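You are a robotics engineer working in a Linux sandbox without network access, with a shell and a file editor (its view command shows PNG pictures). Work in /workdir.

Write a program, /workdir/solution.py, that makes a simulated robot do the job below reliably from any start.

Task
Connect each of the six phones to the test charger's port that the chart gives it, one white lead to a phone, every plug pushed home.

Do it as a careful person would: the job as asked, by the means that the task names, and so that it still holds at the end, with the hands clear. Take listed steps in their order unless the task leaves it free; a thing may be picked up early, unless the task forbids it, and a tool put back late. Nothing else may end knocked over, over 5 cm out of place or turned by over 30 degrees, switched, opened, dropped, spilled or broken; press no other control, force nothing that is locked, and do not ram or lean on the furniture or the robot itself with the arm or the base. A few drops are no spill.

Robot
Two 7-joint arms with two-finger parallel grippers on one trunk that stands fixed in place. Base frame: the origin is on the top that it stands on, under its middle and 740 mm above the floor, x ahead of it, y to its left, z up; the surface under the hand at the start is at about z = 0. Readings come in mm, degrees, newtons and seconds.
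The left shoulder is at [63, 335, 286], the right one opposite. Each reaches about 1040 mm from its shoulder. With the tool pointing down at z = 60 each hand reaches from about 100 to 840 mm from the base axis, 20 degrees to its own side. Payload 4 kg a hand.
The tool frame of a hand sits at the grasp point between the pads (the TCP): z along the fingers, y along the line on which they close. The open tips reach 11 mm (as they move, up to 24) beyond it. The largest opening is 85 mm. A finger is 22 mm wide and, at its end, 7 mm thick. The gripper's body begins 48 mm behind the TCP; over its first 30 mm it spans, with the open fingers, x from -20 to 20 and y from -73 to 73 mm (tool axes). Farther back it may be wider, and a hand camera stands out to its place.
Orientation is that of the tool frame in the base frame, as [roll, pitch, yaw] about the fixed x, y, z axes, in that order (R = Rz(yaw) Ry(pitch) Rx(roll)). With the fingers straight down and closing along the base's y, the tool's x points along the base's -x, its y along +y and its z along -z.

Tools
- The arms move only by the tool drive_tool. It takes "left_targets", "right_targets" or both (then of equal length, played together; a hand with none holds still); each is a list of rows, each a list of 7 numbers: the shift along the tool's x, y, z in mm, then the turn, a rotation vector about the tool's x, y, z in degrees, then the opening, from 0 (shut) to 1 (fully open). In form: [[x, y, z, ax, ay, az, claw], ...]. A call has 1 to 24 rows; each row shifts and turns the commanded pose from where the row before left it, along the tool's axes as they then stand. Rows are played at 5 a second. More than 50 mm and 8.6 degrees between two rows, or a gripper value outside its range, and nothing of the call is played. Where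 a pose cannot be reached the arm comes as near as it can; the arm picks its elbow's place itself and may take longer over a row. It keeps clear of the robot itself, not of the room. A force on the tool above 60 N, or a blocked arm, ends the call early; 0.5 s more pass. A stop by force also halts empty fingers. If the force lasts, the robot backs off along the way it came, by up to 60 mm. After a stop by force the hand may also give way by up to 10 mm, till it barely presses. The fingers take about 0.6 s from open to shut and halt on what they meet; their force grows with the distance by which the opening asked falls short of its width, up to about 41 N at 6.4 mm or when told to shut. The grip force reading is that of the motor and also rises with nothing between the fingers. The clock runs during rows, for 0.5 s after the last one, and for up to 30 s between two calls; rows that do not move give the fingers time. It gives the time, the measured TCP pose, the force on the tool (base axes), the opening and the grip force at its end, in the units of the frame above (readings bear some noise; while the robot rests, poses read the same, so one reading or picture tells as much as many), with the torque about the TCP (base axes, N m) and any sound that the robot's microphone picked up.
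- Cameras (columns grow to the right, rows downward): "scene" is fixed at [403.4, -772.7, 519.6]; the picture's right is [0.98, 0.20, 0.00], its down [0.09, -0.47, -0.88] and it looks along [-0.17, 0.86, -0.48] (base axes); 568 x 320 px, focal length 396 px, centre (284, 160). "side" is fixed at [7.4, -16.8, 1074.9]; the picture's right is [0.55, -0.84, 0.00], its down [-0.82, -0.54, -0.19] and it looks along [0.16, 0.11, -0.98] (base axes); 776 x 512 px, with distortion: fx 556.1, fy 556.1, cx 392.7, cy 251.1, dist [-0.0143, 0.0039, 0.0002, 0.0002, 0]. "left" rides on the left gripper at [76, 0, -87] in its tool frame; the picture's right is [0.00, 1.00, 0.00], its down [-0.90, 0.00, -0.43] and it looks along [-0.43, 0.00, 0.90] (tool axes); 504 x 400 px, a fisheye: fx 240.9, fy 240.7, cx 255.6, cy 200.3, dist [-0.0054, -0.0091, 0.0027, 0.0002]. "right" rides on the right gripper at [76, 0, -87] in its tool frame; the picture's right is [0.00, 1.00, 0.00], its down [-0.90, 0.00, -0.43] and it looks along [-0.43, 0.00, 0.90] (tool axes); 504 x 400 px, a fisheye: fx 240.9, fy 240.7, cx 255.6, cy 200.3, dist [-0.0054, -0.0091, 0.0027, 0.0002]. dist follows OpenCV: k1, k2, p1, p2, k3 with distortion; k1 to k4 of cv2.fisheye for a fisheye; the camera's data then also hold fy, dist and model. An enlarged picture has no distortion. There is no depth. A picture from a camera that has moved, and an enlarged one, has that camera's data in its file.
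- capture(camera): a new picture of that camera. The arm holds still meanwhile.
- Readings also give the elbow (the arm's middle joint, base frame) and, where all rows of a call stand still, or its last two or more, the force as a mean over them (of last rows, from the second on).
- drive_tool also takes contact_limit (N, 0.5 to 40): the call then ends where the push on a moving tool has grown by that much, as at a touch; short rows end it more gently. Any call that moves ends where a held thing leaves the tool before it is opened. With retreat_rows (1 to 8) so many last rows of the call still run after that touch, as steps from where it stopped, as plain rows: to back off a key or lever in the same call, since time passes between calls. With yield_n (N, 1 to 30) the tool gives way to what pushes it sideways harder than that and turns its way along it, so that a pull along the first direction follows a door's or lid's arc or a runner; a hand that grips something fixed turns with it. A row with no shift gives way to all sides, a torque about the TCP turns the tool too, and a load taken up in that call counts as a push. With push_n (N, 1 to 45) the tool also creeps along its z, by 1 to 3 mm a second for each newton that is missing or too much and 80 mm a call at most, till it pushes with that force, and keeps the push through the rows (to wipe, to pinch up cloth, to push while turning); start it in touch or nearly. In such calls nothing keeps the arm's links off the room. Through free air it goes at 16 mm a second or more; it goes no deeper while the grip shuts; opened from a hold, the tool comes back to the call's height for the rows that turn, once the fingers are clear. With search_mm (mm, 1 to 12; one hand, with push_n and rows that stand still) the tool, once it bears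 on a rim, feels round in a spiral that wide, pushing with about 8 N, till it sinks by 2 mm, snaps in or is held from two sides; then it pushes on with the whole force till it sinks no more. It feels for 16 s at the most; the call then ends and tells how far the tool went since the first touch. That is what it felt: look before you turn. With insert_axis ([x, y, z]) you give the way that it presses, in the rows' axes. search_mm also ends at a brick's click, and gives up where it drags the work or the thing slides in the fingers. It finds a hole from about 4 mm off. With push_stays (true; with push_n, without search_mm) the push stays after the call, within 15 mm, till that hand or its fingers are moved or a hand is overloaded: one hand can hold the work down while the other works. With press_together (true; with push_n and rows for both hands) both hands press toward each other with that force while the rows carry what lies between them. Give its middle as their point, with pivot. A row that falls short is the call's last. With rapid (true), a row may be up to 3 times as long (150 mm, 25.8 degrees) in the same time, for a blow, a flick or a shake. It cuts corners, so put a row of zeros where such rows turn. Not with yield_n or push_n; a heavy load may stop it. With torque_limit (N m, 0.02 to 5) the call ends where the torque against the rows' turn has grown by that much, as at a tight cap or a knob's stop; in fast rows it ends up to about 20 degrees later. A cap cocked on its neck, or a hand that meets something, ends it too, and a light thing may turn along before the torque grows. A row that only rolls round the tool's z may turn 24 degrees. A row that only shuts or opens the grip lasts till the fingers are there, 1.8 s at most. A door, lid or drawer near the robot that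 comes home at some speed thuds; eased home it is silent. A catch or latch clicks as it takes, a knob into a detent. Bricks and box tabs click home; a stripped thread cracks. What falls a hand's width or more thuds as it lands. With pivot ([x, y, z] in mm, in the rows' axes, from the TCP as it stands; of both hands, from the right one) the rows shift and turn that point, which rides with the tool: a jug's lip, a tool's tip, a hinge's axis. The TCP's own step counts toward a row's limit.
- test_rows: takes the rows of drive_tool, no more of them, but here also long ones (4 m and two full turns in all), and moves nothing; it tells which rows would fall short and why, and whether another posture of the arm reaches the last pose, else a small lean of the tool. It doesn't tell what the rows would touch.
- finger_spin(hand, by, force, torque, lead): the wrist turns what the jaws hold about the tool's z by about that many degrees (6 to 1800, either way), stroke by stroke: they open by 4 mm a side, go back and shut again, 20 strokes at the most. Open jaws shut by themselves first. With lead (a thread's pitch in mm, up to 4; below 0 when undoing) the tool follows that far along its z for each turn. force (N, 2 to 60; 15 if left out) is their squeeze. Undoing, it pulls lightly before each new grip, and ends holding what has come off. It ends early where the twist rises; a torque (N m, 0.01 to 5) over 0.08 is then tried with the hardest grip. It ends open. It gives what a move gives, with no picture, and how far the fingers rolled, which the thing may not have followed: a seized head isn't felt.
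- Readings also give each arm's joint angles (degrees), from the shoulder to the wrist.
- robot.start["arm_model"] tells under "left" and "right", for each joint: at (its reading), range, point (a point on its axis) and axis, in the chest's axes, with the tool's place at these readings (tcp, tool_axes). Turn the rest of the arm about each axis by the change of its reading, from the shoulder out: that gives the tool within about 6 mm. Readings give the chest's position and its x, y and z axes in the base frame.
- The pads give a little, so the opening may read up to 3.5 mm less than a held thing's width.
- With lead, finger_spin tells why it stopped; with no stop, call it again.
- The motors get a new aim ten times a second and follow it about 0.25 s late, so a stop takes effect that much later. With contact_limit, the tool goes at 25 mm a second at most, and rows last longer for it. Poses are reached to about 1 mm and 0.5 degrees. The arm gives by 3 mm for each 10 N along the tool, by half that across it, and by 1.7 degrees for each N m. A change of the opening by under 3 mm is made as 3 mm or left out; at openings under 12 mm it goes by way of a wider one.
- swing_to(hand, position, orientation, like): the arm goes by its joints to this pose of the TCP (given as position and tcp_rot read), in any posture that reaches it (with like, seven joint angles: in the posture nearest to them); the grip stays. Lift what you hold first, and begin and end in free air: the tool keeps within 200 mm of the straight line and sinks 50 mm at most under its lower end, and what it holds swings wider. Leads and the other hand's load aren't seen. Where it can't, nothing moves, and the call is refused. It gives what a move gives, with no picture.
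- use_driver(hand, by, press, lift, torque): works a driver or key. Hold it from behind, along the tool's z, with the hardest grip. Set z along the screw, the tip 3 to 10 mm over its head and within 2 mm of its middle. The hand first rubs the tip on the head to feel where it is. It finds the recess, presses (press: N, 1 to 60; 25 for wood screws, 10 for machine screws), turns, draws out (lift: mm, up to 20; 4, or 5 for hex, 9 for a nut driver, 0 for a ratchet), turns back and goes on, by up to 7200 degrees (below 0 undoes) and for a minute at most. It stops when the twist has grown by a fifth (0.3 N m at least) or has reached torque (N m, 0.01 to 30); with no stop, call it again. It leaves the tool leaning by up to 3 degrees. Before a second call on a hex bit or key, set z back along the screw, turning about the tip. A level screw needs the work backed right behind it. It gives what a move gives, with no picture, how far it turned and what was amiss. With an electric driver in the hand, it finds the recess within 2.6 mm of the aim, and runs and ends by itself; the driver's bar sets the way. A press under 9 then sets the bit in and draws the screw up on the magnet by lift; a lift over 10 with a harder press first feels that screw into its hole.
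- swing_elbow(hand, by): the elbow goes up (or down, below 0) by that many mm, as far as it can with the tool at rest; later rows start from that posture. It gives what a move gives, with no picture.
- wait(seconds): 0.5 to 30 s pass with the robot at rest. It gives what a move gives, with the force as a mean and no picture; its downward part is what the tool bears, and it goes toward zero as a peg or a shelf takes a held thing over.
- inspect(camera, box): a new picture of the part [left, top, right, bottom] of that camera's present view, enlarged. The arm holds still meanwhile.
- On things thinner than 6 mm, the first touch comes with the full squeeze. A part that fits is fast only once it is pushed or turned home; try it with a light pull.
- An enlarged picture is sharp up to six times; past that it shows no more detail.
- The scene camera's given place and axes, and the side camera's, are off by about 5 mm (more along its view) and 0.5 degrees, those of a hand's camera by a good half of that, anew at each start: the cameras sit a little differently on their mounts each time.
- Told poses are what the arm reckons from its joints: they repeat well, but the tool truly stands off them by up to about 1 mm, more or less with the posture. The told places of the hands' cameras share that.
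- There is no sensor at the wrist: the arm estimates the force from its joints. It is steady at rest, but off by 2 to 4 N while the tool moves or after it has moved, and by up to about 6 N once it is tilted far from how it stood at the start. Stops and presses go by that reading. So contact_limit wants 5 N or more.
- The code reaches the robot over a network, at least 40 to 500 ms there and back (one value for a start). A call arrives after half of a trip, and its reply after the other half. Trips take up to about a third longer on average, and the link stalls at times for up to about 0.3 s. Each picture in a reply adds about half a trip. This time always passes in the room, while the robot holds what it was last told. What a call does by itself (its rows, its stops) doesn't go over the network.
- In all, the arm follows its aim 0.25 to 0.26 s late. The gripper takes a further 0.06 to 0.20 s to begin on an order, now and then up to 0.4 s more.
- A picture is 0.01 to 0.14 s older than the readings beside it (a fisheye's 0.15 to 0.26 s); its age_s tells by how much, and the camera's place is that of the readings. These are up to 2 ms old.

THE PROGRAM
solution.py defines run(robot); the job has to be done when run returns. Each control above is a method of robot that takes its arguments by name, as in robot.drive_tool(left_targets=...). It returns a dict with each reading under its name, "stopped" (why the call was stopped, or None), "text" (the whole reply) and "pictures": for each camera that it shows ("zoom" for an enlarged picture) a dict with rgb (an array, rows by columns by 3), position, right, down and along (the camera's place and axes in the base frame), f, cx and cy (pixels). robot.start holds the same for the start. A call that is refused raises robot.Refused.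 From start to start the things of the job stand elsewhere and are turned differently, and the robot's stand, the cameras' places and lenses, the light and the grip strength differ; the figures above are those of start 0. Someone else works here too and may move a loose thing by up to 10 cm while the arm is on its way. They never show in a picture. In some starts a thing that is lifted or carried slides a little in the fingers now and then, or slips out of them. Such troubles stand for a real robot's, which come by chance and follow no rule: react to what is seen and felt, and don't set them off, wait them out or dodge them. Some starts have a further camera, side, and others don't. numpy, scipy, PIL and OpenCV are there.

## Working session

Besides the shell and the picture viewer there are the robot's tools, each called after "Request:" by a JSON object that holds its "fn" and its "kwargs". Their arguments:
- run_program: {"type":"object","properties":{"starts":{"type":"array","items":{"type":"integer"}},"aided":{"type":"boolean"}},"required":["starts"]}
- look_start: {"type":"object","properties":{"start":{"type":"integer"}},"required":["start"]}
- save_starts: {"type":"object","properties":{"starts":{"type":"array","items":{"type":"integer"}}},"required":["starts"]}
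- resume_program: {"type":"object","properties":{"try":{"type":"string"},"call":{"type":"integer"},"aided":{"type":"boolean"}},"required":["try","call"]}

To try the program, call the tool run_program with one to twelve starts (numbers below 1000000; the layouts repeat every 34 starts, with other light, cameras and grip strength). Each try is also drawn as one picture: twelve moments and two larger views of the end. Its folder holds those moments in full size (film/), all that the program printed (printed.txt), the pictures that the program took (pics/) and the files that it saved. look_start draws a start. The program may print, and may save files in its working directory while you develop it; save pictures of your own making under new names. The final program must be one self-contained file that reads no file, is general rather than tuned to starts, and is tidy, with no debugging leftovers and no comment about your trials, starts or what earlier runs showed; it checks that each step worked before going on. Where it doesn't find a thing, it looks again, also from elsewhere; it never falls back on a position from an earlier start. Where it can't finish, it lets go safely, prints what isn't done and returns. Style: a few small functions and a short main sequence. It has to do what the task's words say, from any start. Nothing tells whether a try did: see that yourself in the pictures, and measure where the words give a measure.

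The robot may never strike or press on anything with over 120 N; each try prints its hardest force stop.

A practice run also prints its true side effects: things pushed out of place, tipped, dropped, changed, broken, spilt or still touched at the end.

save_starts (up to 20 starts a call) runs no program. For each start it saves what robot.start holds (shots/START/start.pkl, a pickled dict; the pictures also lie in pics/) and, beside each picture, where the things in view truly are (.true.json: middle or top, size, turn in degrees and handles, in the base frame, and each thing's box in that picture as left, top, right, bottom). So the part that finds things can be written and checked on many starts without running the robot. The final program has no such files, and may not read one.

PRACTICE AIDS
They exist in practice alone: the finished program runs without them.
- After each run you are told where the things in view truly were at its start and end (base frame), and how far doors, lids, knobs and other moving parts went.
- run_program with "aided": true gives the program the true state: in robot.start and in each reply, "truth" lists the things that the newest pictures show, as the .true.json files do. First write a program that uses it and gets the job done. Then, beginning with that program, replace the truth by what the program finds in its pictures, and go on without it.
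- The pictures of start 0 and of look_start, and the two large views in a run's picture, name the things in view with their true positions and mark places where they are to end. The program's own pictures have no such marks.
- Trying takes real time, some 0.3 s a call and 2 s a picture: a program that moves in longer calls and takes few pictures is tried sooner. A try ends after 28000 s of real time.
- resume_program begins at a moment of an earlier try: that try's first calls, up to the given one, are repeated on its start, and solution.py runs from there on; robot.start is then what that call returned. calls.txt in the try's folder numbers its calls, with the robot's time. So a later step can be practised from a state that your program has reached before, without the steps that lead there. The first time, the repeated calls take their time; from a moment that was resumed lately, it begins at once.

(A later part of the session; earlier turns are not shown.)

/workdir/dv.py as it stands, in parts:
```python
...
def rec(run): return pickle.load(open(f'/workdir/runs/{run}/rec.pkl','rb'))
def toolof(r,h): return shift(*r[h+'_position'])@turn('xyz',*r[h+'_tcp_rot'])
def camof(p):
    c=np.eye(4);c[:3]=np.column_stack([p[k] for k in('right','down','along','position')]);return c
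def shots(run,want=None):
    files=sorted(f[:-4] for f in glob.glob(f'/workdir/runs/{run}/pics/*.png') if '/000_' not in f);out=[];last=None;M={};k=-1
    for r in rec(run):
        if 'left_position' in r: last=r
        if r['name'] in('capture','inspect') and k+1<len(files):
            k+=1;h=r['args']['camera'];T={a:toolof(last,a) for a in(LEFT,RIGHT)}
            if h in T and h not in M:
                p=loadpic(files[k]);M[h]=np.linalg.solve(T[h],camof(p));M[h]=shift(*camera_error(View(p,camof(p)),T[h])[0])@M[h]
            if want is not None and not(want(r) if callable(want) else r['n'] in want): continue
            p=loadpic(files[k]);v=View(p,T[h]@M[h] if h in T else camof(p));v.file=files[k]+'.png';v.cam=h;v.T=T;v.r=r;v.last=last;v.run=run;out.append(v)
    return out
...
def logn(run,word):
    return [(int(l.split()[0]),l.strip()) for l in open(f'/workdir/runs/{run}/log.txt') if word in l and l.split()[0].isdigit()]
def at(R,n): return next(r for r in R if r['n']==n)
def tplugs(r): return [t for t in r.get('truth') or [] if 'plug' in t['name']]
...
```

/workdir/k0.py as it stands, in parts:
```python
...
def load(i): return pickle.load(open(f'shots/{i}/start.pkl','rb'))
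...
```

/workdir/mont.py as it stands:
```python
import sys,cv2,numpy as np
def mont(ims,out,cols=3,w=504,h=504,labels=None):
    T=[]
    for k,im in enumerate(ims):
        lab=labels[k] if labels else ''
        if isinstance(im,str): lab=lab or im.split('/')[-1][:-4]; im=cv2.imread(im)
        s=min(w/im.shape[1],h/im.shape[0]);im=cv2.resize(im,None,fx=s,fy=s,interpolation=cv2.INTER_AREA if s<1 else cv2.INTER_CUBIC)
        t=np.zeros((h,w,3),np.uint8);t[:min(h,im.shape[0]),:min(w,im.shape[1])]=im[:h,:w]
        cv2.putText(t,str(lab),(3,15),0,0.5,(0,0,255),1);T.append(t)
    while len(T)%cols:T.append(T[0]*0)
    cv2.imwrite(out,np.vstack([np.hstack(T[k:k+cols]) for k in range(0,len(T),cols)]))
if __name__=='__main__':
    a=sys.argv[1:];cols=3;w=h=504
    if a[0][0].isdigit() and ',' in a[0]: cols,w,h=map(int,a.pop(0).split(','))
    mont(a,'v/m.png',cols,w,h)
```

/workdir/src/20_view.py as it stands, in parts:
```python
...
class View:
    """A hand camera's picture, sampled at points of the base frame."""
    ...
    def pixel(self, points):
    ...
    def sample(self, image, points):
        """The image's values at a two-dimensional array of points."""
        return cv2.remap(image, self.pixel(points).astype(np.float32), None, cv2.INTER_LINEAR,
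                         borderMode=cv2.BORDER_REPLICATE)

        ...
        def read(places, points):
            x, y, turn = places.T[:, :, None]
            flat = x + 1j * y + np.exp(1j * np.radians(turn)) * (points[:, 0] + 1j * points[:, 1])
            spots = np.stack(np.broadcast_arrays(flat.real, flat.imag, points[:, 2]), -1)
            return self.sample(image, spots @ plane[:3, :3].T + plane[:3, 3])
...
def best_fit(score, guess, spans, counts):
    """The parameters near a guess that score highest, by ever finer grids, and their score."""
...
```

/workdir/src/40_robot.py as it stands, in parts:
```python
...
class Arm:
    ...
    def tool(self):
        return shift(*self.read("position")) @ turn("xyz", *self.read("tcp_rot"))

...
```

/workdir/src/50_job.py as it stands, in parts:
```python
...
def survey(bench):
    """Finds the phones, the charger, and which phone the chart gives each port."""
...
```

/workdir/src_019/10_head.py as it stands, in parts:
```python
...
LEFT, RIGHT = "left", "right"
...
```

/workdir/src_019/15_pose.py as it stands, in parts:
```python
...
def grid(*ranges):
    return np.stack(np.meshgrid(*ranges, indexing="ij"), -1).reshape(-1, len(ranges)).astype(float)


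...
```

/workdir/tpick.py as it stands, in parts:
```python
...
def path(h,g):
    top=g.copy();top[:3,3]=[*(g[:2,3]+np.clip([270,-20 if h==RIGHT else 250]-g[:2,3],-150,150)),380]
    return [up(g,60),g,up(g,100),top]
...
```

View /workdir/v/m.png

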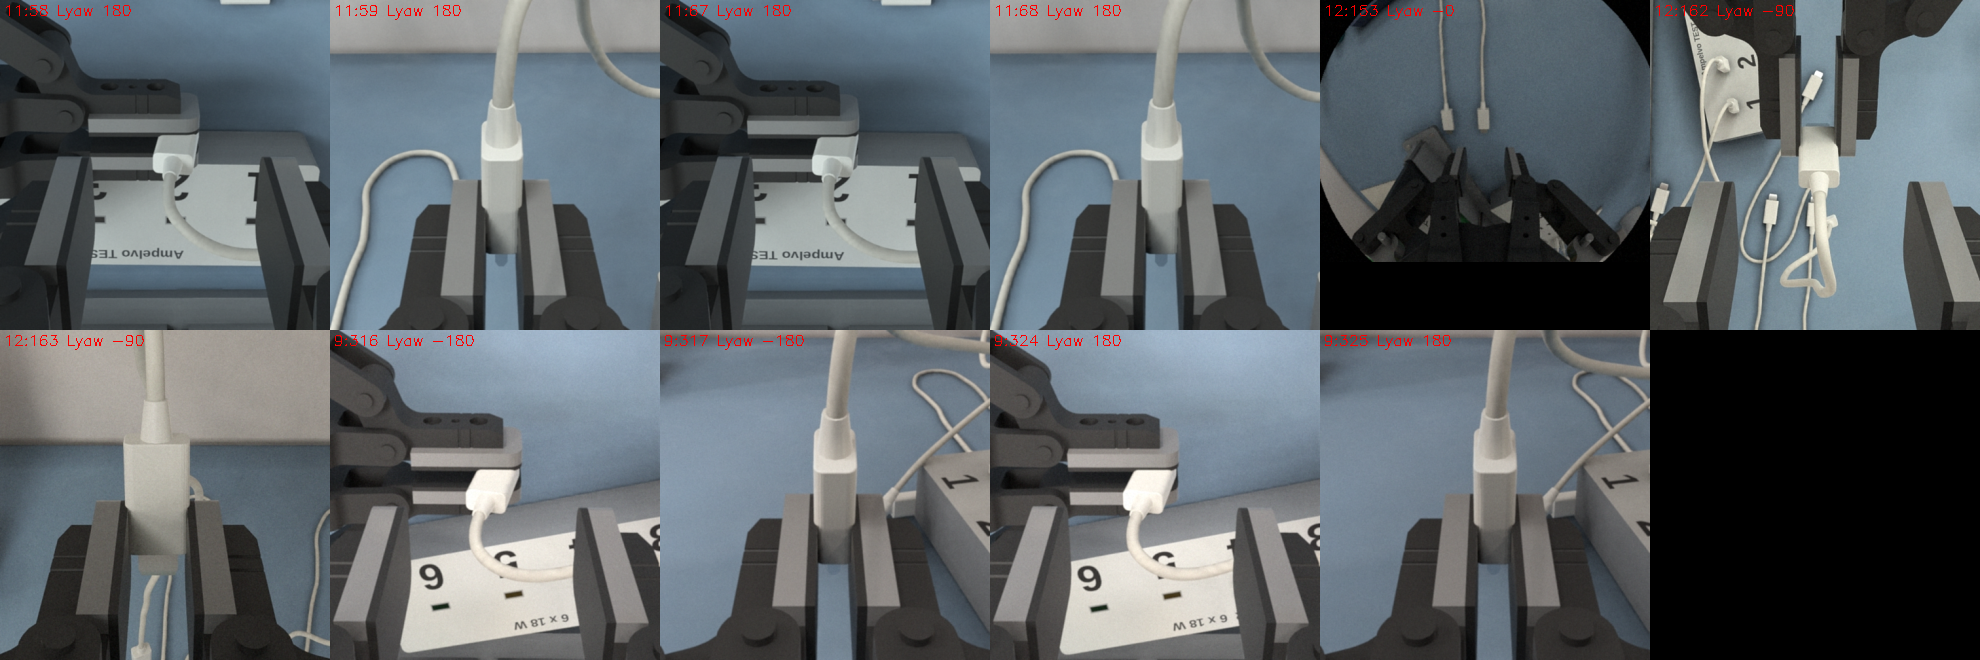

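```bash
cd /workdir && cat > b1.py <<'EOF'
exec(open('dv.py').read())
# true plug pose in the right hand at handovers
import re
for run in sorted(glob.glob('runs/019_*')+glob.glob('runs/020_*')):
    run=run[5:];R=rec(run);last=None;T={}
    for r in R:
        if 'left_position' in r: last=r
        r['last']=last
    out=[]
    for n,l in logn(run,'held by right'):
        r=at(R,n);tool=toolof(r['last'],RIGHT)
        ps=tplugs(r)+tplugs(at(R,n-1))
        if not ps: continue
        first=tool[2,3]>300
        nom=np.array([14,0,20 if first else 15])
        t=min(ps,key=lambda t:np.linalg.norm(t['centre']-(tool@[*nom,1])[:3]))
        d=(np.linalg.solve(tool,[*t['centre'],1]))[:3]-nom
        if np.linalg.norm(d)>30: continue
        out.append(f"{n}{'A' if first else 'B'}({d[0]:.0f},{d[2]:.0f},{t['tilt']-(30 if first else 0):.0f})")
    print(run[1:3]+run[9:],' '.join(out))
EOF
python3 b1.py
```

```text
190 26A(-1,0,1) 55B(2,-2,2) 147A(0,1,0) 173B(1,1,2) 207A(0,1,1)
191 
1910 27A(-1,1,0) 55B(2,-3,4)
1911 27A(-0,3,0) 55B(3,-1,7) 87A(-1,0,0) 116B(3,-3,2)
192 27A(-1,1,1) 55B(4,-4,1) 146A(1,3,-1) 173B(5,-4,2)
193 27A(-1,2,0) 55B(2,-2,0) 88A(-1,1,2) 115B(1,-3,0)
194 25A(-1,1,0) 53B(3,-3,1) 85A(-1,1,1) 113B(2,-4,2) 209A(1,1,0) 237B(3,-4,1)
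195 25A(-1,0,1) 52B(1,-3,1)
196 26A(0,1,0) 54B(5,-5,0) 85A(-0,1,1) 112B(3,-2,2) 201A(0,0,0) 229B(4,-0,2) 263A(1,1,0) 289B(3,-1,2) 323A(1,1,0) 351B(2,-2,0)
197 27A(2,1,5) 56B(6,-8,1) 88A(1,2,0) 115B(9,-9,2)
198 26A(0,-0,0) 54B(2,-2,1)
199 26A(-0,2,5) 54B(4,-3,2)
201 101A(-0,1,0) 133B(1,-4,5) 168A(-1,1,0) 201B(1,-2,1) 260A(-1,1,1) 316B(2,-3,0) 355A(-2,1,0) 387B(1,-3,0) 444A(-0,-4,-8) 482B(1,-1,2)
2011 28A(-1,0,0) 59B(0,2,8) 68B(0,2,7) 77B(0,2,7) 86B(0,2,7) 95B(0,2,7) 104B(0,2,7) 138A(-1,1,4) 169B(2,-1,2) 204A(-1,1,0) 293A(1,-2,-19) 324B(1,-2,1)
2012 28A(-0,0,1) 59B(5,-8,3) 94A(-0,2,7) 125B(6,-10,1) 220A(1,3,1) 249B(6,-8,0) 375A(-1,0,0) 441B(7,-12,5)
2013 27A(-1,0,0) 57B(1,-3,2) 92A(-1,0,1) 149B(-0,-1,1) 188A(-2,1,0) 219B(0,-0,1) 355A(-0,-3,-16) 436A(-1,0,1) 467B(0,0,2)
2014 
2015 99A(-1,0,0) 130B(1,-3,1) 168A(0,1,1) 198B(2,-1,0) 235A(-0,0,0) 272B(1,-2,1) 330A(-1,-2,-15) 435A(0,-4,-10) 554A(3,1,0) 673A(-0,1,0)
2016 
2017 
202 28A(-1,0,-2) 59B(5,-8,1) 94A(-0,0,0) 198A(-0,1,1) 228B(3,-6,1) 270A(2,3,0) 302B(4,-4,2) 343A(-0,1,1) 374B(3,-6,1) 431A(1,-1,-12) 552A(1,-0,-4)
203 28A(-1,1,3) 59B(5,-8,1)
207 28A(-1,1,4) 60B(4,-8,0) 95A(-2,2,5) 127B(5,-7,0) 230A(2,1,2) 350A(0,0,1) 380B(5,-6,0) 440A(-0,1,3) 469B(5,-7,0) 512A(-0,1,1) 655A(3,-3,-5)
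209 27A(-2,2,5) 85B(1,-2,1) 195A(-2,4,0) 224B(1,-1,0) 260A(-0,1,1) 317B(0,-1,12) 325B(0,-0,12) 453A(-3,1,16) 613A(-0,-2,0)
```

```bash
cd /workdir && for s in 1 2 3 7 9 11 12 13 15; do echo $s $(grep calibrate runs/020_start$s/log.txt | cut -c10-); done; python3 - <<'EOF'
import pickle,numpy as np
d=pickle.load(open('/workdir/runs/014_start0/survey.pkl','rb'))
print(d.keys())
import sys;sys.path.insert(0,'/workdir')
import cv2
from mont import mont
ims=[];labs=[]
for s in (2,7,9):
    d=pickle.load(open(f'/workdir/runs/014_start{s}/survey.pkl','rb'))
    for k in d:
        if k[0] in('shut','tips') and k[1]=='right':
            cv2.imwrite(f'/workdir/v/t{s}{k[0]}.png',d[k]['pic']['rgb'][...,::-1]);ims.append(f'/workdir/v/t{s}{k[0]}.png');labs.append(str((s,k)))
mont(ims,'/workdir/v/m.png',3,500,500,labs)
EOF
```

```text
1 calibrate left [-0.19 -1.8 -0.59] 4.40 calibrate right [-0.81 -0.20 4.5] 4.21
2 calibrate left [-1.6 -2.5 6.3] 4.52 calibrate right [-4.3 0.50 4.7] 4.10
3 calibrate left [-0.89 0.44 2.3] 4.30 calibrate right [-4.0 -3.4 5.5] 4.43
7 calibrate left [1.8 0.37 -5.2] 4.45 calibrate right [-0.83 -1.43 1.21] 4.10
9 calibrate left [3.8 0.00 -2.5] 4.36 calibrate right [-0.67 -1.8 -0.83] 4.29
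11 calibrate left [-0.19 -3.4 -4.9] 3.91 calibrate right [3.0 -1.5 -1.04] 4.37
12 calibrate left [2.0 -3.0 0.71] 4.44 calibrate right [-3.3 1.22 6.1] 4.38
13 calibrate left [2.4 -1.17 -0.44] 4.38 calibrate right [2.4 -1.02 -1.5] 4.72
15 calibrate left [1.17 -0.24 -1.7] 4.47 calibrate right [-1.7 1.13 3.0] 4.41
dict_keys([('front', 'left'), ('front', 'right'), ('top', 'left'), ('top', 'right'), ('shut', 'left'), ('tips', 'left'), ('shut', 'right'), ('tips', 'right')])
```

View /workdir/v/m.png

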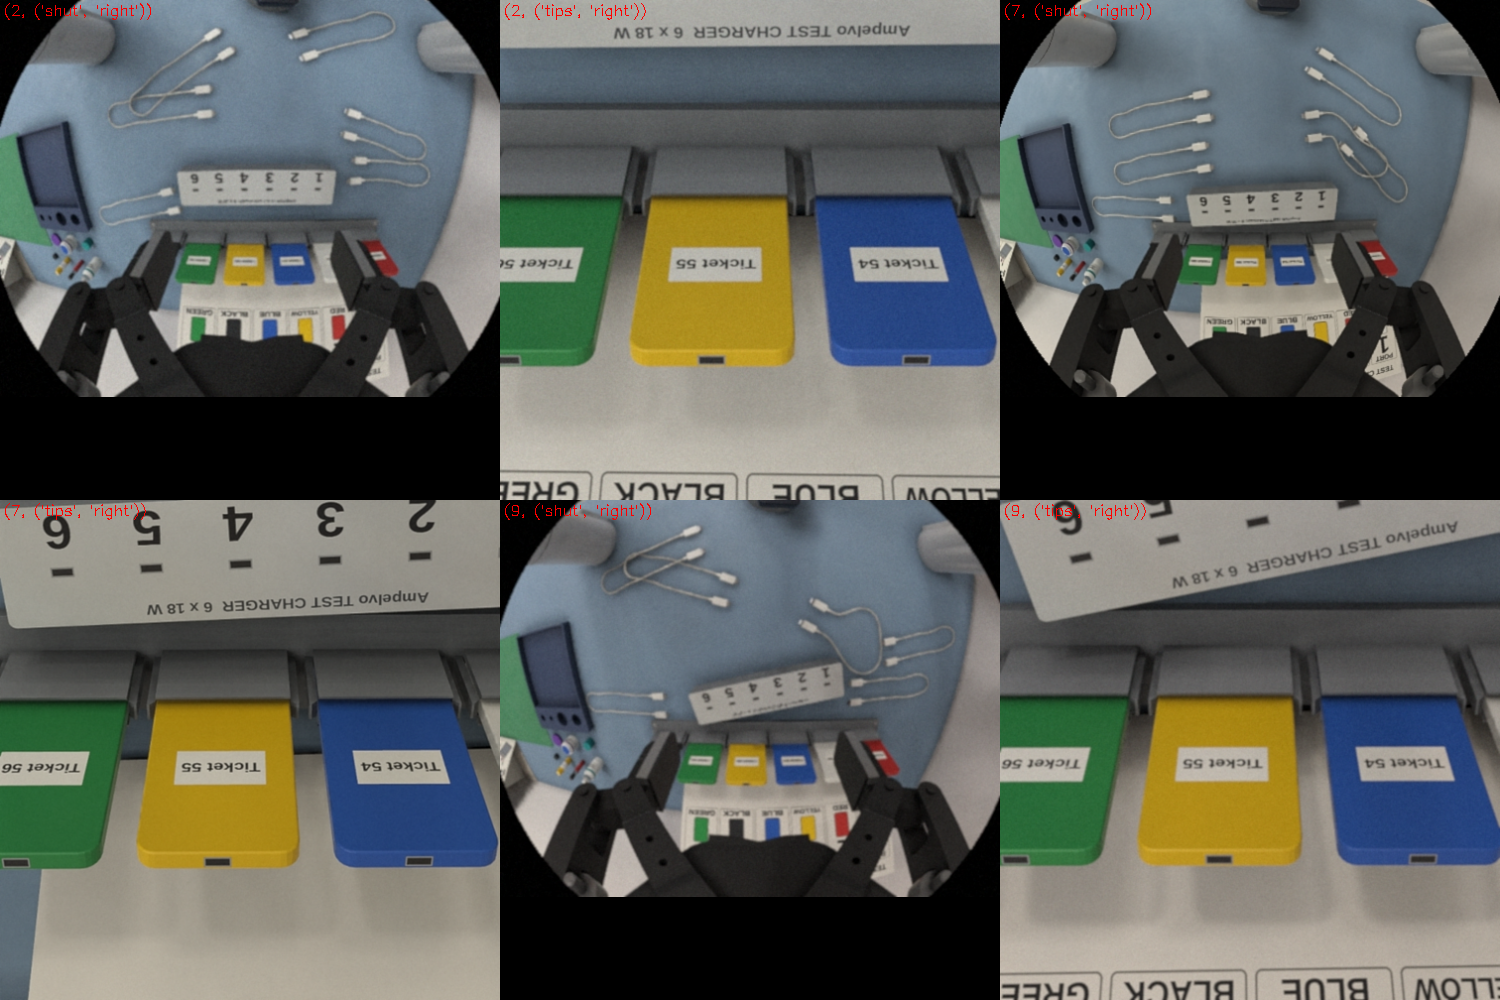

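```bash
cd /workdir
cat > mkdata.py <<'EOF'
exec(open('dv.py').read())
# collect view sets with truth
D=[]
for run in sorted(glob.glob('runs/019_*')+glob.glob('runs/020_*')):
    run=run[5:];R=rec(run)
    if not any(r['name']=='inspect' for r in R): continue
    V={v.r['n']:v for v in shots(run,lambda r:r['name']=='inspect' and r['args']['camera'] in(LEFT,RIGHT))}
    def pack(v):
        return dict(file=v.file[:-4],cam=v.cam,T=v.T,told=camof(v.picture),cal=np.vstack([np.c_[v.axes,v.position],[0,0,0,1]]),n=v.r['n'],open={h:v.last[h+'_opening'] for h in(LEFT,RIGHT)})
    def tr(vs,p,lim):
        ps=sum((tplugs(v.r) for v in vs[::-1]),[])
        if not ps: return None
        t=min(ps,key=lambda t:np.linalg.norm(t['centre']-p[:3]))
        return t if np.linalg.norm(t['centre']-p[:3])<lim else None
    for n,l in logn(run,'held by right'):
        vs=[V[n-1],V[n]];tool=vs[1].T[RIGHT]
        D.append(dict(kind='H1' if tool[2,3]>300 else 'H2',run=run,n=n,views=list(map(pack,vs)),truth=tr(vs,tool@[14,0,18,1],30),log=l))
    for n,l in logn(run,'hanging at'):
        ns=[m for m in V if m<=n][-2:];vs=[V[m] for m in ns];tool=vs[1].T[RIGHT]
        D.append(dict(kind='hang',run=run,n=n,views=list(map(pack,vs)),truth=tr(vs,tool@[4,0,70,1],70),log=l))
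    for n,l in logn(run,' socket ['):
        vs=[V[n]]
        D.append(dict(kind='L',run=run,n=n,views=list(map(pack,vs)),truth=tr(vs,vs[0].T[LEFT]@[0,0,23,1],20),log=l))
pickle.dump(D,open('data.pkl','wb'))
import collections;print(collections.Counter((d['kind'],d['truth'] is not None) for d in D))
EOF
time python3 mkdata.py; nproc; cat mont.py
```

```text
Counter({('hang', True): 137, ('L', True): 125, ('H1', True): 68, ('H2', True): 59, ('hang', False): 54, ('L', False): 32, ('H1', False): 23, ('H2', False): 15})
2
import sys,cv2,numpy as np
def mont(ims,out,cols=3,w=504,h=504,labels=None):
    T=[]
    for k,im in enumerate(ims):
        lab=labels[k] if labels else ''
        if isinstance(im,str): lab=lab or im.split('/')[-1][:-4]; im=cv2.imread(im)
        s=min(w/im.shape[1],h/im.shape[0]);im=cv2.resize(im,None,fx=s,fy=s,interpolation=cv2.INTER_AREA if s<1 else cv2.INTER_CUBIC)
        t=np.zeros((h,w,3),np.uint8);t[:min(h,im.shape[0]),:min(w,im.shape[1])]=im[:h,:w]
        cv2.putText(t,str(lab),(3,15),0,0.5,(0,0,255),1);T.append(t)
    while len(T)%cols:T.append(T[0]*0)
    cv2.imwrite(out,np.vstack([np.hstack(T[k:k+cols]) for k in range(0,len(T),cols)]))
if __name__=='__main__':
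    a=sys.argv[1:];cols=3;w=h=504
    if a[0][0].isdigit() and ',' in a[0]: cols,w,h=map(int,a.pop(0).split(','))
    mont(a,'v/m.png',cols,w,h)
real	0m28.312s
user	0m25.222s
sys	0m2.335s
```

```bash
cd /workdir && cat > b2.py <<'EOF'
exec(open('dv.py').read())
ims=[];labs=[]
for s in (1,13,11,12):
    run=f'020_start{s}'
    v=shots(run,lambda r:r['name']=='capture' and r['args']['camera']==RIGHT and 14<r['n']<18)[0]
    T=v.T[RIGHT]
    for sg in(-1,1):
        zs=np.arange(25,-40,-.125);ys=np.arange(30,65,.125)*sg
        P=np.stack(np.broadcast_arrays(11,ys[None],zs[:,None]),-1)@T[:3,:3].T+T[:3,3]
        im=cv2.remap(v.picture['rgb'][...,::-1].copy(),v.pixel(P).astype('f'),None,cv2.INTER_CUBIC)
        im=np.clip(im*1.6,0,255).astype('u1')
        for z in range(-40,25,10): cv2.putText(im,str(z),(0,int((25-z)*8)),0,.4,(0,255,255));im[min(int((25-z)*8),519),:25]=255
        for y in range(30,65,5): im[:10,(y-30)*8]=255;cv2.putText(im,str(y),((y-30)*8,22),0,.35,(0,255,255))
        ims.append(im);labs.append(' ')
mont(ims,'v/m.png',8,280,520,labs)
EOF
python3 b2.py
```

```text
(no output)
```

View /workdir/v/m.png

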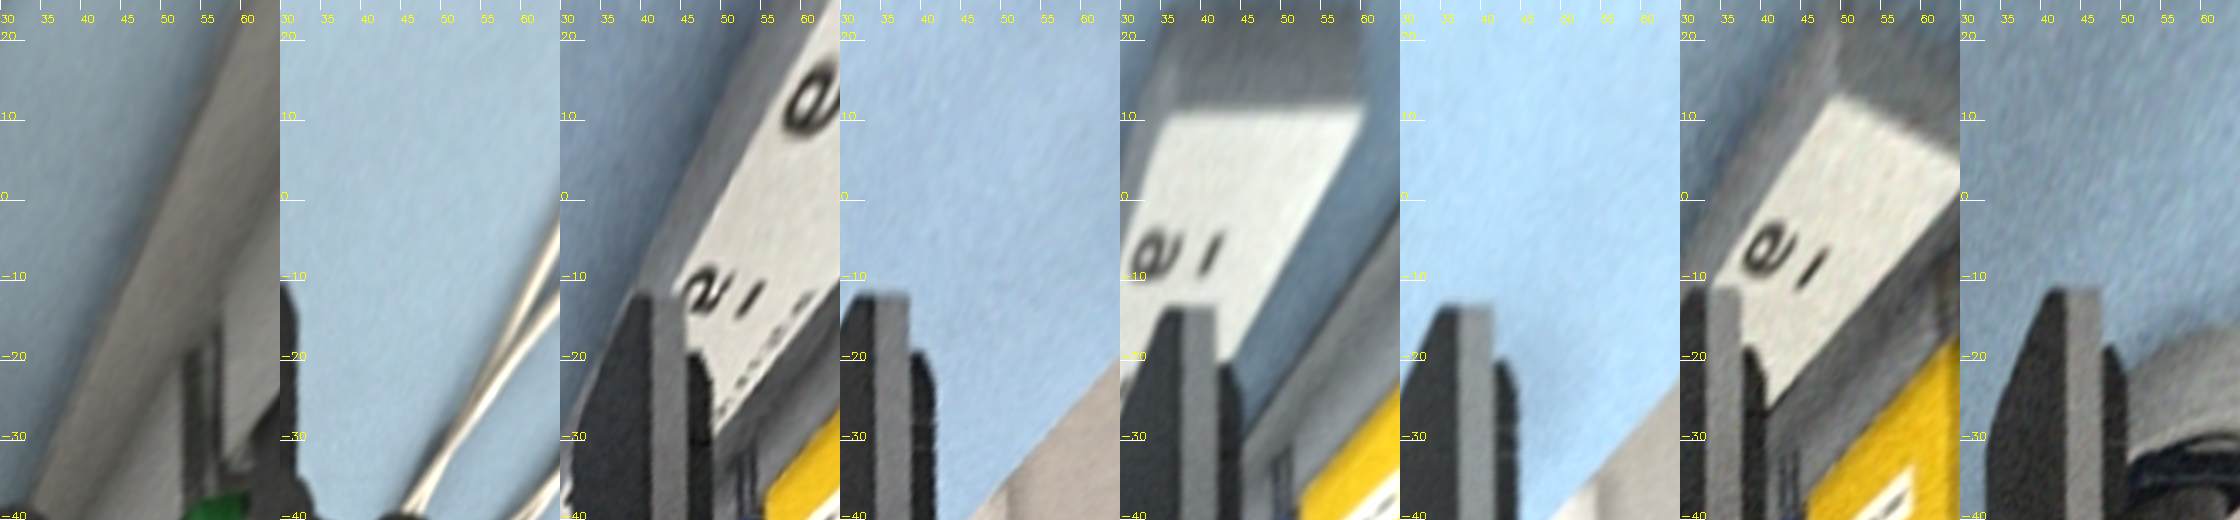

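```bash
cd /workdir && python3 - <<'EOF'
s=open('dv.py').read()
a=s.index("            if h in T and h not in M:");b=s.index("            if want is not None")
s=s[:a]+s[b:]
s=s.replace("out=[];last=None;M={};k=-1","out=[];last=None;M=mounts(run);k=-1")
s=s.replace("def shots(","""def told(run):
    s=int(run.split('start')[1]);out={}
    st=pickle.load(open(f'/workdir/shots/{s}/start.pkl','rb')) if s<34 else None
    for h in(LEFT,RIGHT):
        if st: out[h]=np.linalg.solve(toolof(st,h),camof(st['pictures'][h]))
    return out
def mounts(run):
    try: return dict(zip((LEFT,RIGHT),pickle.load(open(f'/workdir/runs/{run}/state.pkl','rb'))['mounts']))
    except Exception: return told(run)
def shots(""")
open('dv.py','w').write(s)
EOF
python3 -c "
exec(open('dv.py').read())
for r in ('019_start1','020_start1','020_start12'):
  for h in (LEFT,RIGHT): print(r,told(r)[h][:3,3],mounts(r)[h][:3,3]-told(r)[h][:3,3])
print(told(r)[h])"
sed -i 's/14<r\[.n.\]<18/14<r["n"]<40 and r["n"] in [n for n,l in logn(run,"plugs right")]/' b2.py; python3 b2.py; python3 mkdata.py
```

```text
019_start1 [ 76.9   1.3 -86.9] [-0.17 -2.11 -0.56]
019_start1 [ 76.7  -0.1 -86.8] [-5.04  0.07  8.77]
020_start1 [ 76.9   1.3 -86.9] [-0.19 -1.78 -0.59]
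020_start1 [ 76.7  -0.1 -86.8] [-0.81 -0.2   4.47]
020_start12 [ 76.3   1.1 -86.7] [ 1.96 -2.98  0.71]
020_start12 [ 76.6  -0.1 -87. ] [-3.33  1.22  6.07]
[[  0.    -0.9   -0.43  76.6 ]
 [  1.    -0.     0.    -0.1 ]
 [ -0.    -0.43   0.9  -87.  ]
 [  0.     0.     0.     1.  ]]
Counter({('hang', True): 137, ('L', True): 125, ('H1', True): 68, ('H2', True): 59, ('hang', False): 54, ('L', False): 32, ('H1', False): 23, ('H2', False): 15})Traceback (most recent call last):
  File "/workdir/b2.py", line 5, in <module>
    v=shots(run,lambda r:r['name']=='capture' and r['args']['camera']==RIGHT and 14<r["n"]<40 and r["n"] in [n for n,l in logn(run,"plugs right")])[0]
      ~~~~~~~~~~~~~~~~~~~~~~~~~~~~~~~~~~~~~~~~~~~~~~~~~~~~~~~~~~~~~~~~~~~~~~~~~~~~~~~~~~~~~~~~~~~~~~~~~~~~~~~~~~~~~~~~~~~~~~~~~~~~~~~~~~~~~~~~~~~~~^^^
IndexError: list index out of range
```

View /workdir/v/m.png

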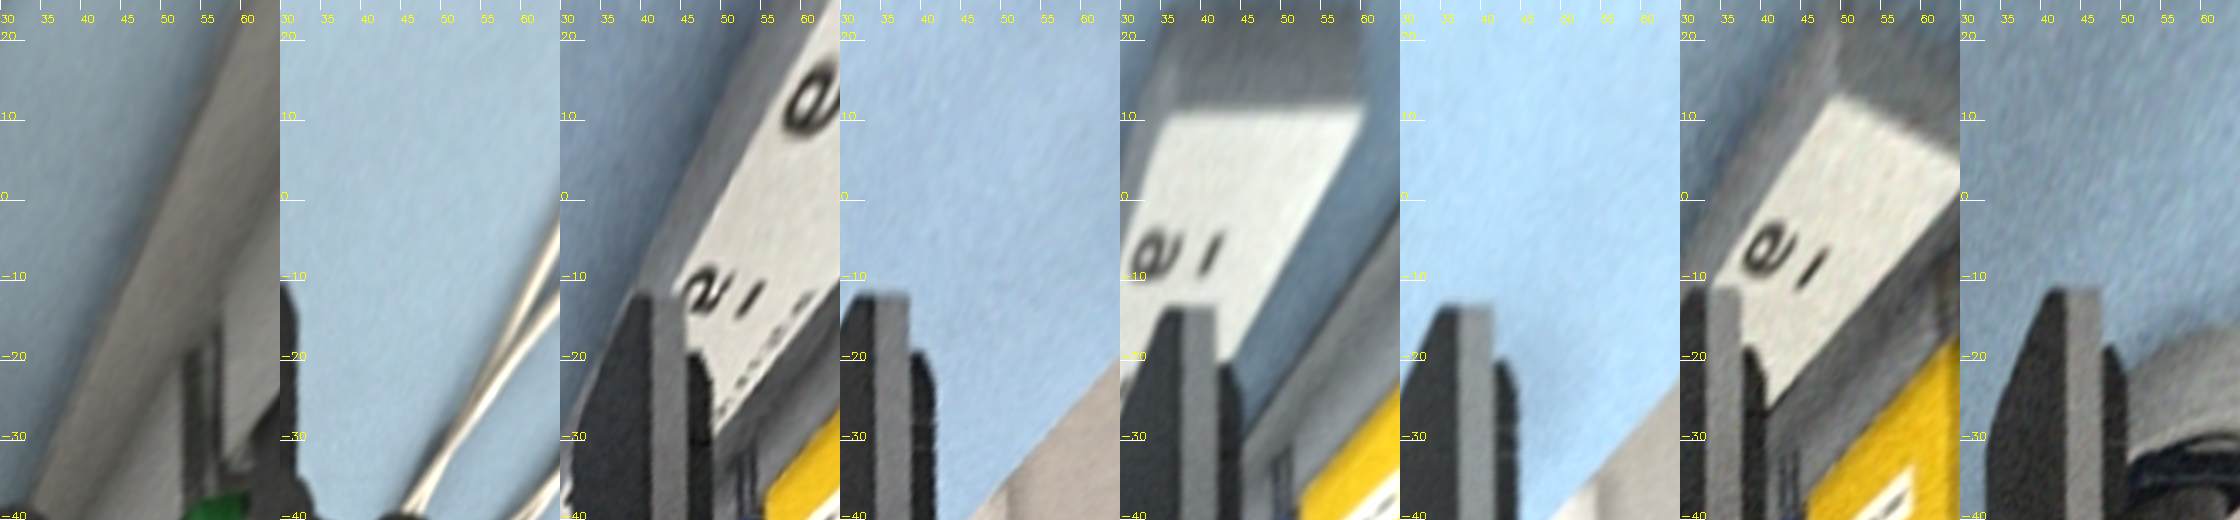

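```bash
cd /workdir && sed -i 's/^    v=shots(run.*/    n0=logn(run,"plugs right")[0][0];v=shots(run,lambda r:r["name"]=="capture" and r["args"]["camera"]==RIGHT and 12<r["n"]<=n0)[0]/' b2.py && python3 b2.py
```

```text
(no output)
```

View /workdir/v/m.png

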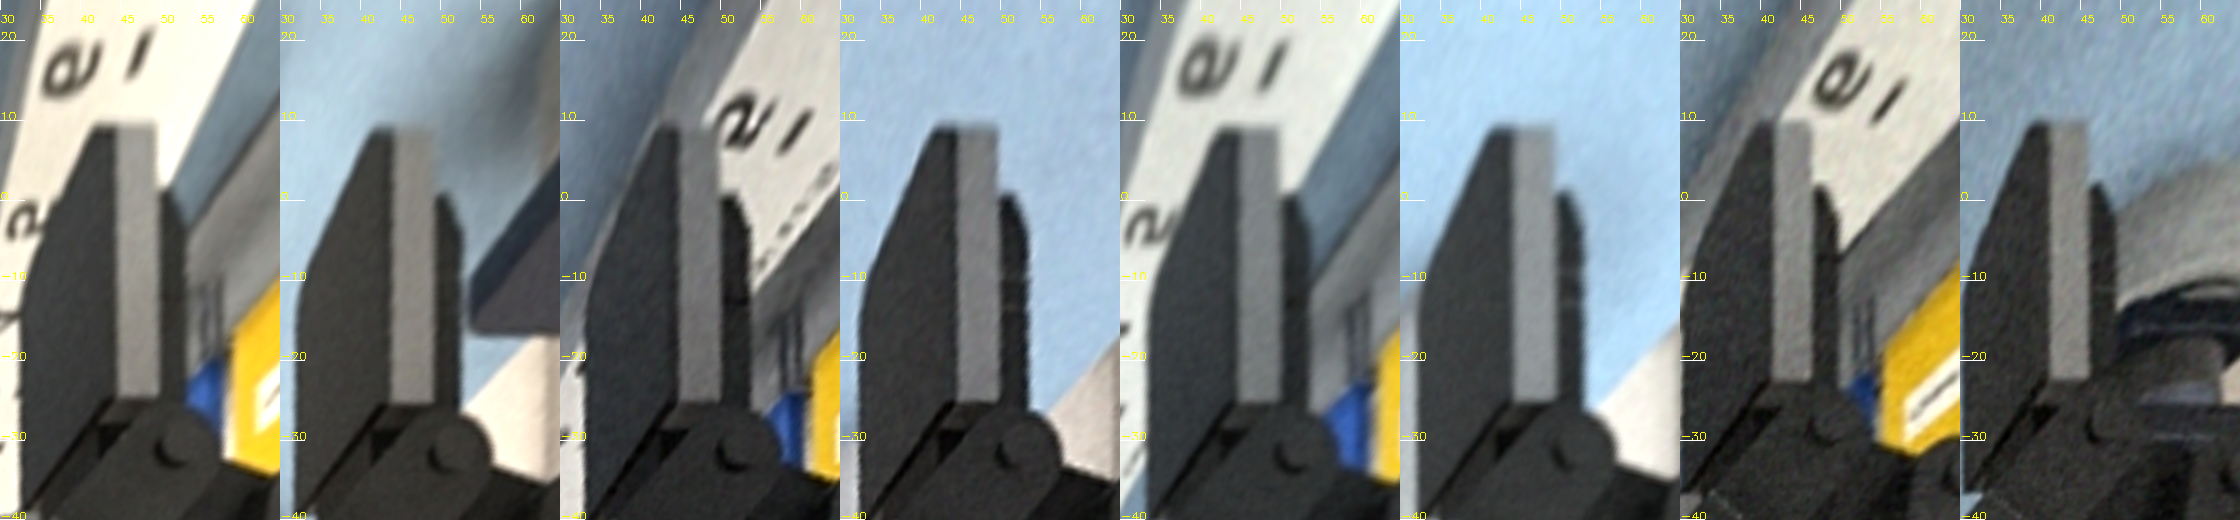

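```bash
cd /workdir && cat > b3.py <<'EOF'
exec(open('dv.py').read())
def camera_error(view, tool):
    """How far a hand's camera stands off its told place (tool axes), from the light strips on its open fingers."""
    grey, length = cv2.GaussianBlur(np.exp(view.grey), (0, 0), 0.7), np.arange(-22, 0, 3)

    def score(errors):
        def level(across, along):
            points = grid([11], np.r_[across, np.negative(across)], along) - errors[:, None]
            return view.sample(grey, points @ tool[:3, :3].T + tool[:3, 3]).mean(1)

        return sum(np.maximum(edge, 0) ** 0.5 for step in (0.4, 1.2) for edge in (
            level([44.5 + step], length) - level([44.5 - step], length),
            level([49.5 - step], length) - level([49.5 + step], length),
            level([46, 47, 48], [-25 + 2 * step]) - level([46, 47, 48], [-25 - 2 * step]))) / level([44, 47, 50], length) ** 0.5

    return best_fit(score, [0, 0, 0], [8, 7, 10], [12, 10, 10])
los=np.array([-65,0,109.]);los/=np.linalg.norm(los);acr=np.array([los[2],0,-los[0]])
if __name__=='__main__':
  for s in range(34):
    st=pickle.load(open(f'shots/{s}/start.pkl','rb'));o=[]
    for h in(LEFT,RIGHT):
        p=st['pictures'][h];e,f=camera_error(View(p,camof(p)),toolof(st,h))
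        o.append(f'al {e@los:5.1f} ac {e@acr:5.2f} y {e[1]:5.2f} f {f:.1f}')
        for run in (f'020_start{s}',):
            if glob.glob(f'runs/{run}/state.pkl'):
                d=mounts(run)[h][:3,3]-told(run)[h][:3,3]-e;o.append(f'[d {d@los:4.1f} {d@acr:5.2f} {d[1]:5.2f}]')
    print(s,' '.join(o))
EOF
time python3 b3.py
```

```text
0 al   2.8 ac  2.12 y -0.31 f 5.1 al  -0.9 ac  0.58 y  0.41 f 4.9
1 al   0.2 ac -0.53 y -1.66 f 4.6 [d -0.6  0.06 -0.12] al   3.8 ac  1.58 y  0.08 f 4.8 [d  0.4  0.02 -0.28]
2 al   6.9 ac  1.69 y -2.05 f 5.0 [d -0.7  0.11 -0.47] al   0.9 ac -1.44 y  0.49 f 4.6 [d  5.4  0.18  0.01]
3 al   4.1 ac  0.06 y  0.86 f 5.1 [d -1.7  0.33 -0.41] al   0.9 ac -0.74 y -3.50 f 4.9 [d  5.9  0.08  0.09]
4 al   0.1 ac  2.50 y  0.62 f 5.1 al  -5.4 ac  2.68 y -1.27 f 4.3
5 al   4.2 ac  0.59 y -0.93 f 5.2 al  -4.3 ac -3.20 y  0.39 f 5.0
6 al   4.5 ac  0.91 y -3.16 f 5.0 al   0.6 ac  2.85 y  3.16 f 4.9
7 al  -4.9 ac -1.07 y  0.62 f 4.9 [d -0.5 -0.04 -0.25] al  -5.0 ac -0.08 y -1.58 f 4.8 [d  6.4 -0.01  0.16]
8 al   3.6 ac  1.05 y -1.50 f 4.7 al   3.8 ac  3.25 y  1.22 f 4.9
9 al  -3.1 ac  1.80 y  0.34 f 4.6 [d -0.9  0.18 -0.34] al  -0.3 ac -0.97 y -1.56 f 4.5 [d -0.0 -0.03 -0.20]
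10 al   0.6 ac -1.94 y -1.84 f 5.0 al  -3.6 ac  1.64 y -1.58 f 5.0
11 al  -3.0 ac -2.62 y -3.27 f 4.7 [d -1.0 -0.02 -0.14] al  -2.1 ac  2.06 y -1.22 f 4.6 [d -0.3 -0.01 -0.30]
12 al   0.1 ac  2.05 y -2.59 f 4.9 [d -0.5 -0.00 -0.39] al  -1.2 ac  0.62 y  1.50 f 4.9 [d  8.1 -0.37 -0.28]
13 al  -1.3 ac  1.82 y -0.93 f 5.1 [d -0.3 -0.01 -0.23] al  -1.7 ac  1.07 y -0.96 f 5.0 [d -0.8  0.17 -0.06]
14 al  -4.6 ac  2.23 y -1.63 f 4.8 al   3.9 ac  2.33 y  0.73 f 4.9
15 al  -0.9 ac -0.06 y -0.21 f 4.9 [d -1.2  0.18 -0.03] al   3.0 ac  0.03 y  1.43 f 4.9 [d  0.4  0.02 -0.30]
16 al  -2.3 ac  1.82 y  1.11 f 5.1 al   0.4 ac -2.39 y -1.04 f 4.5
17 al  -1.2 ac  1.89 y  2.75 f 4.9 al   3.5 ac  1.55 y -2.51 f 5.1
18 al  -2.2 ac  2.82 y  0.96 f 5.0 al   5.5 ac  1.66 y  2.20 f 4.9
19 al   6.5 ac  1.75 y  2.70 f 5.1 al  -4.3 ac -2.46 y  0.57 f 4.9
20 al   1.3 ac -0.29 y -2.00 f 4.9 al  -1.1 ac  0.03 y  3.55 f 4.5
21 al  -7.2 ac -3.26 y -1.66 f 4.5 al   0.7 ac -0.96 y  0.31 f 4.7
22 al  -3.7 ac -3.05 y  0.10 f 4.9 al   0.6 ac  3.88 y  3.81 f 4.7
23 al   0.5 ac -1.16 y -0.00 f 4.8 al  -0.8 ac  1.21 y -0.21 f 4.7
24 al  -0.9 ac -0.12 y  2.05 f 4.8 al   0.6 ac -0.30 y -0.65 f 5.0
25 al   6.7 ac  1.74 y -2.23 f 5.0 al   0.6 ac -1.32 y  2.77 f 4.8
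26 al  -0.4 ac -0.41 y  1.24 f 4.7 al   3.5 ac  1.06 y -0.05 f 5.0
27 al   2.7 ac  0.24 y  0.47 f 4.9 al   3.5 ac  2.91 y -2.36 f 5.0
28 al   2.1 ac -0.29 y  2.36 f 4.7 al  -0.3 ac -0.07 y -0.18 f 4.8
29 al  -2.5 ac -1.89 y  0.78 f 4.6 al   3.5 ac  0.93 y  2.90 f 4.8
30 al   0.5 ac  5.61 y -1.94 f 4.5 al  -8.8 ac  2.03 y -1.11 f 4.6
31 al   4.2 ac -0.21 y  3.71 f 5.2 al   3.6 ac -1.99 y  1.71 f 5.2
32 al  -0.9 ac -0.66 y -1.04 f 5.1 al   0.3 ac  1.53 y -0.34 f 4.6
33 al  -1.4 ac  2.09 y  3.91 f 4.8 al   3.1 ac  1.32 y  1.40 f 5.0
real	0m15.363s
user	0m14.057s
sys	0m1.577s
```

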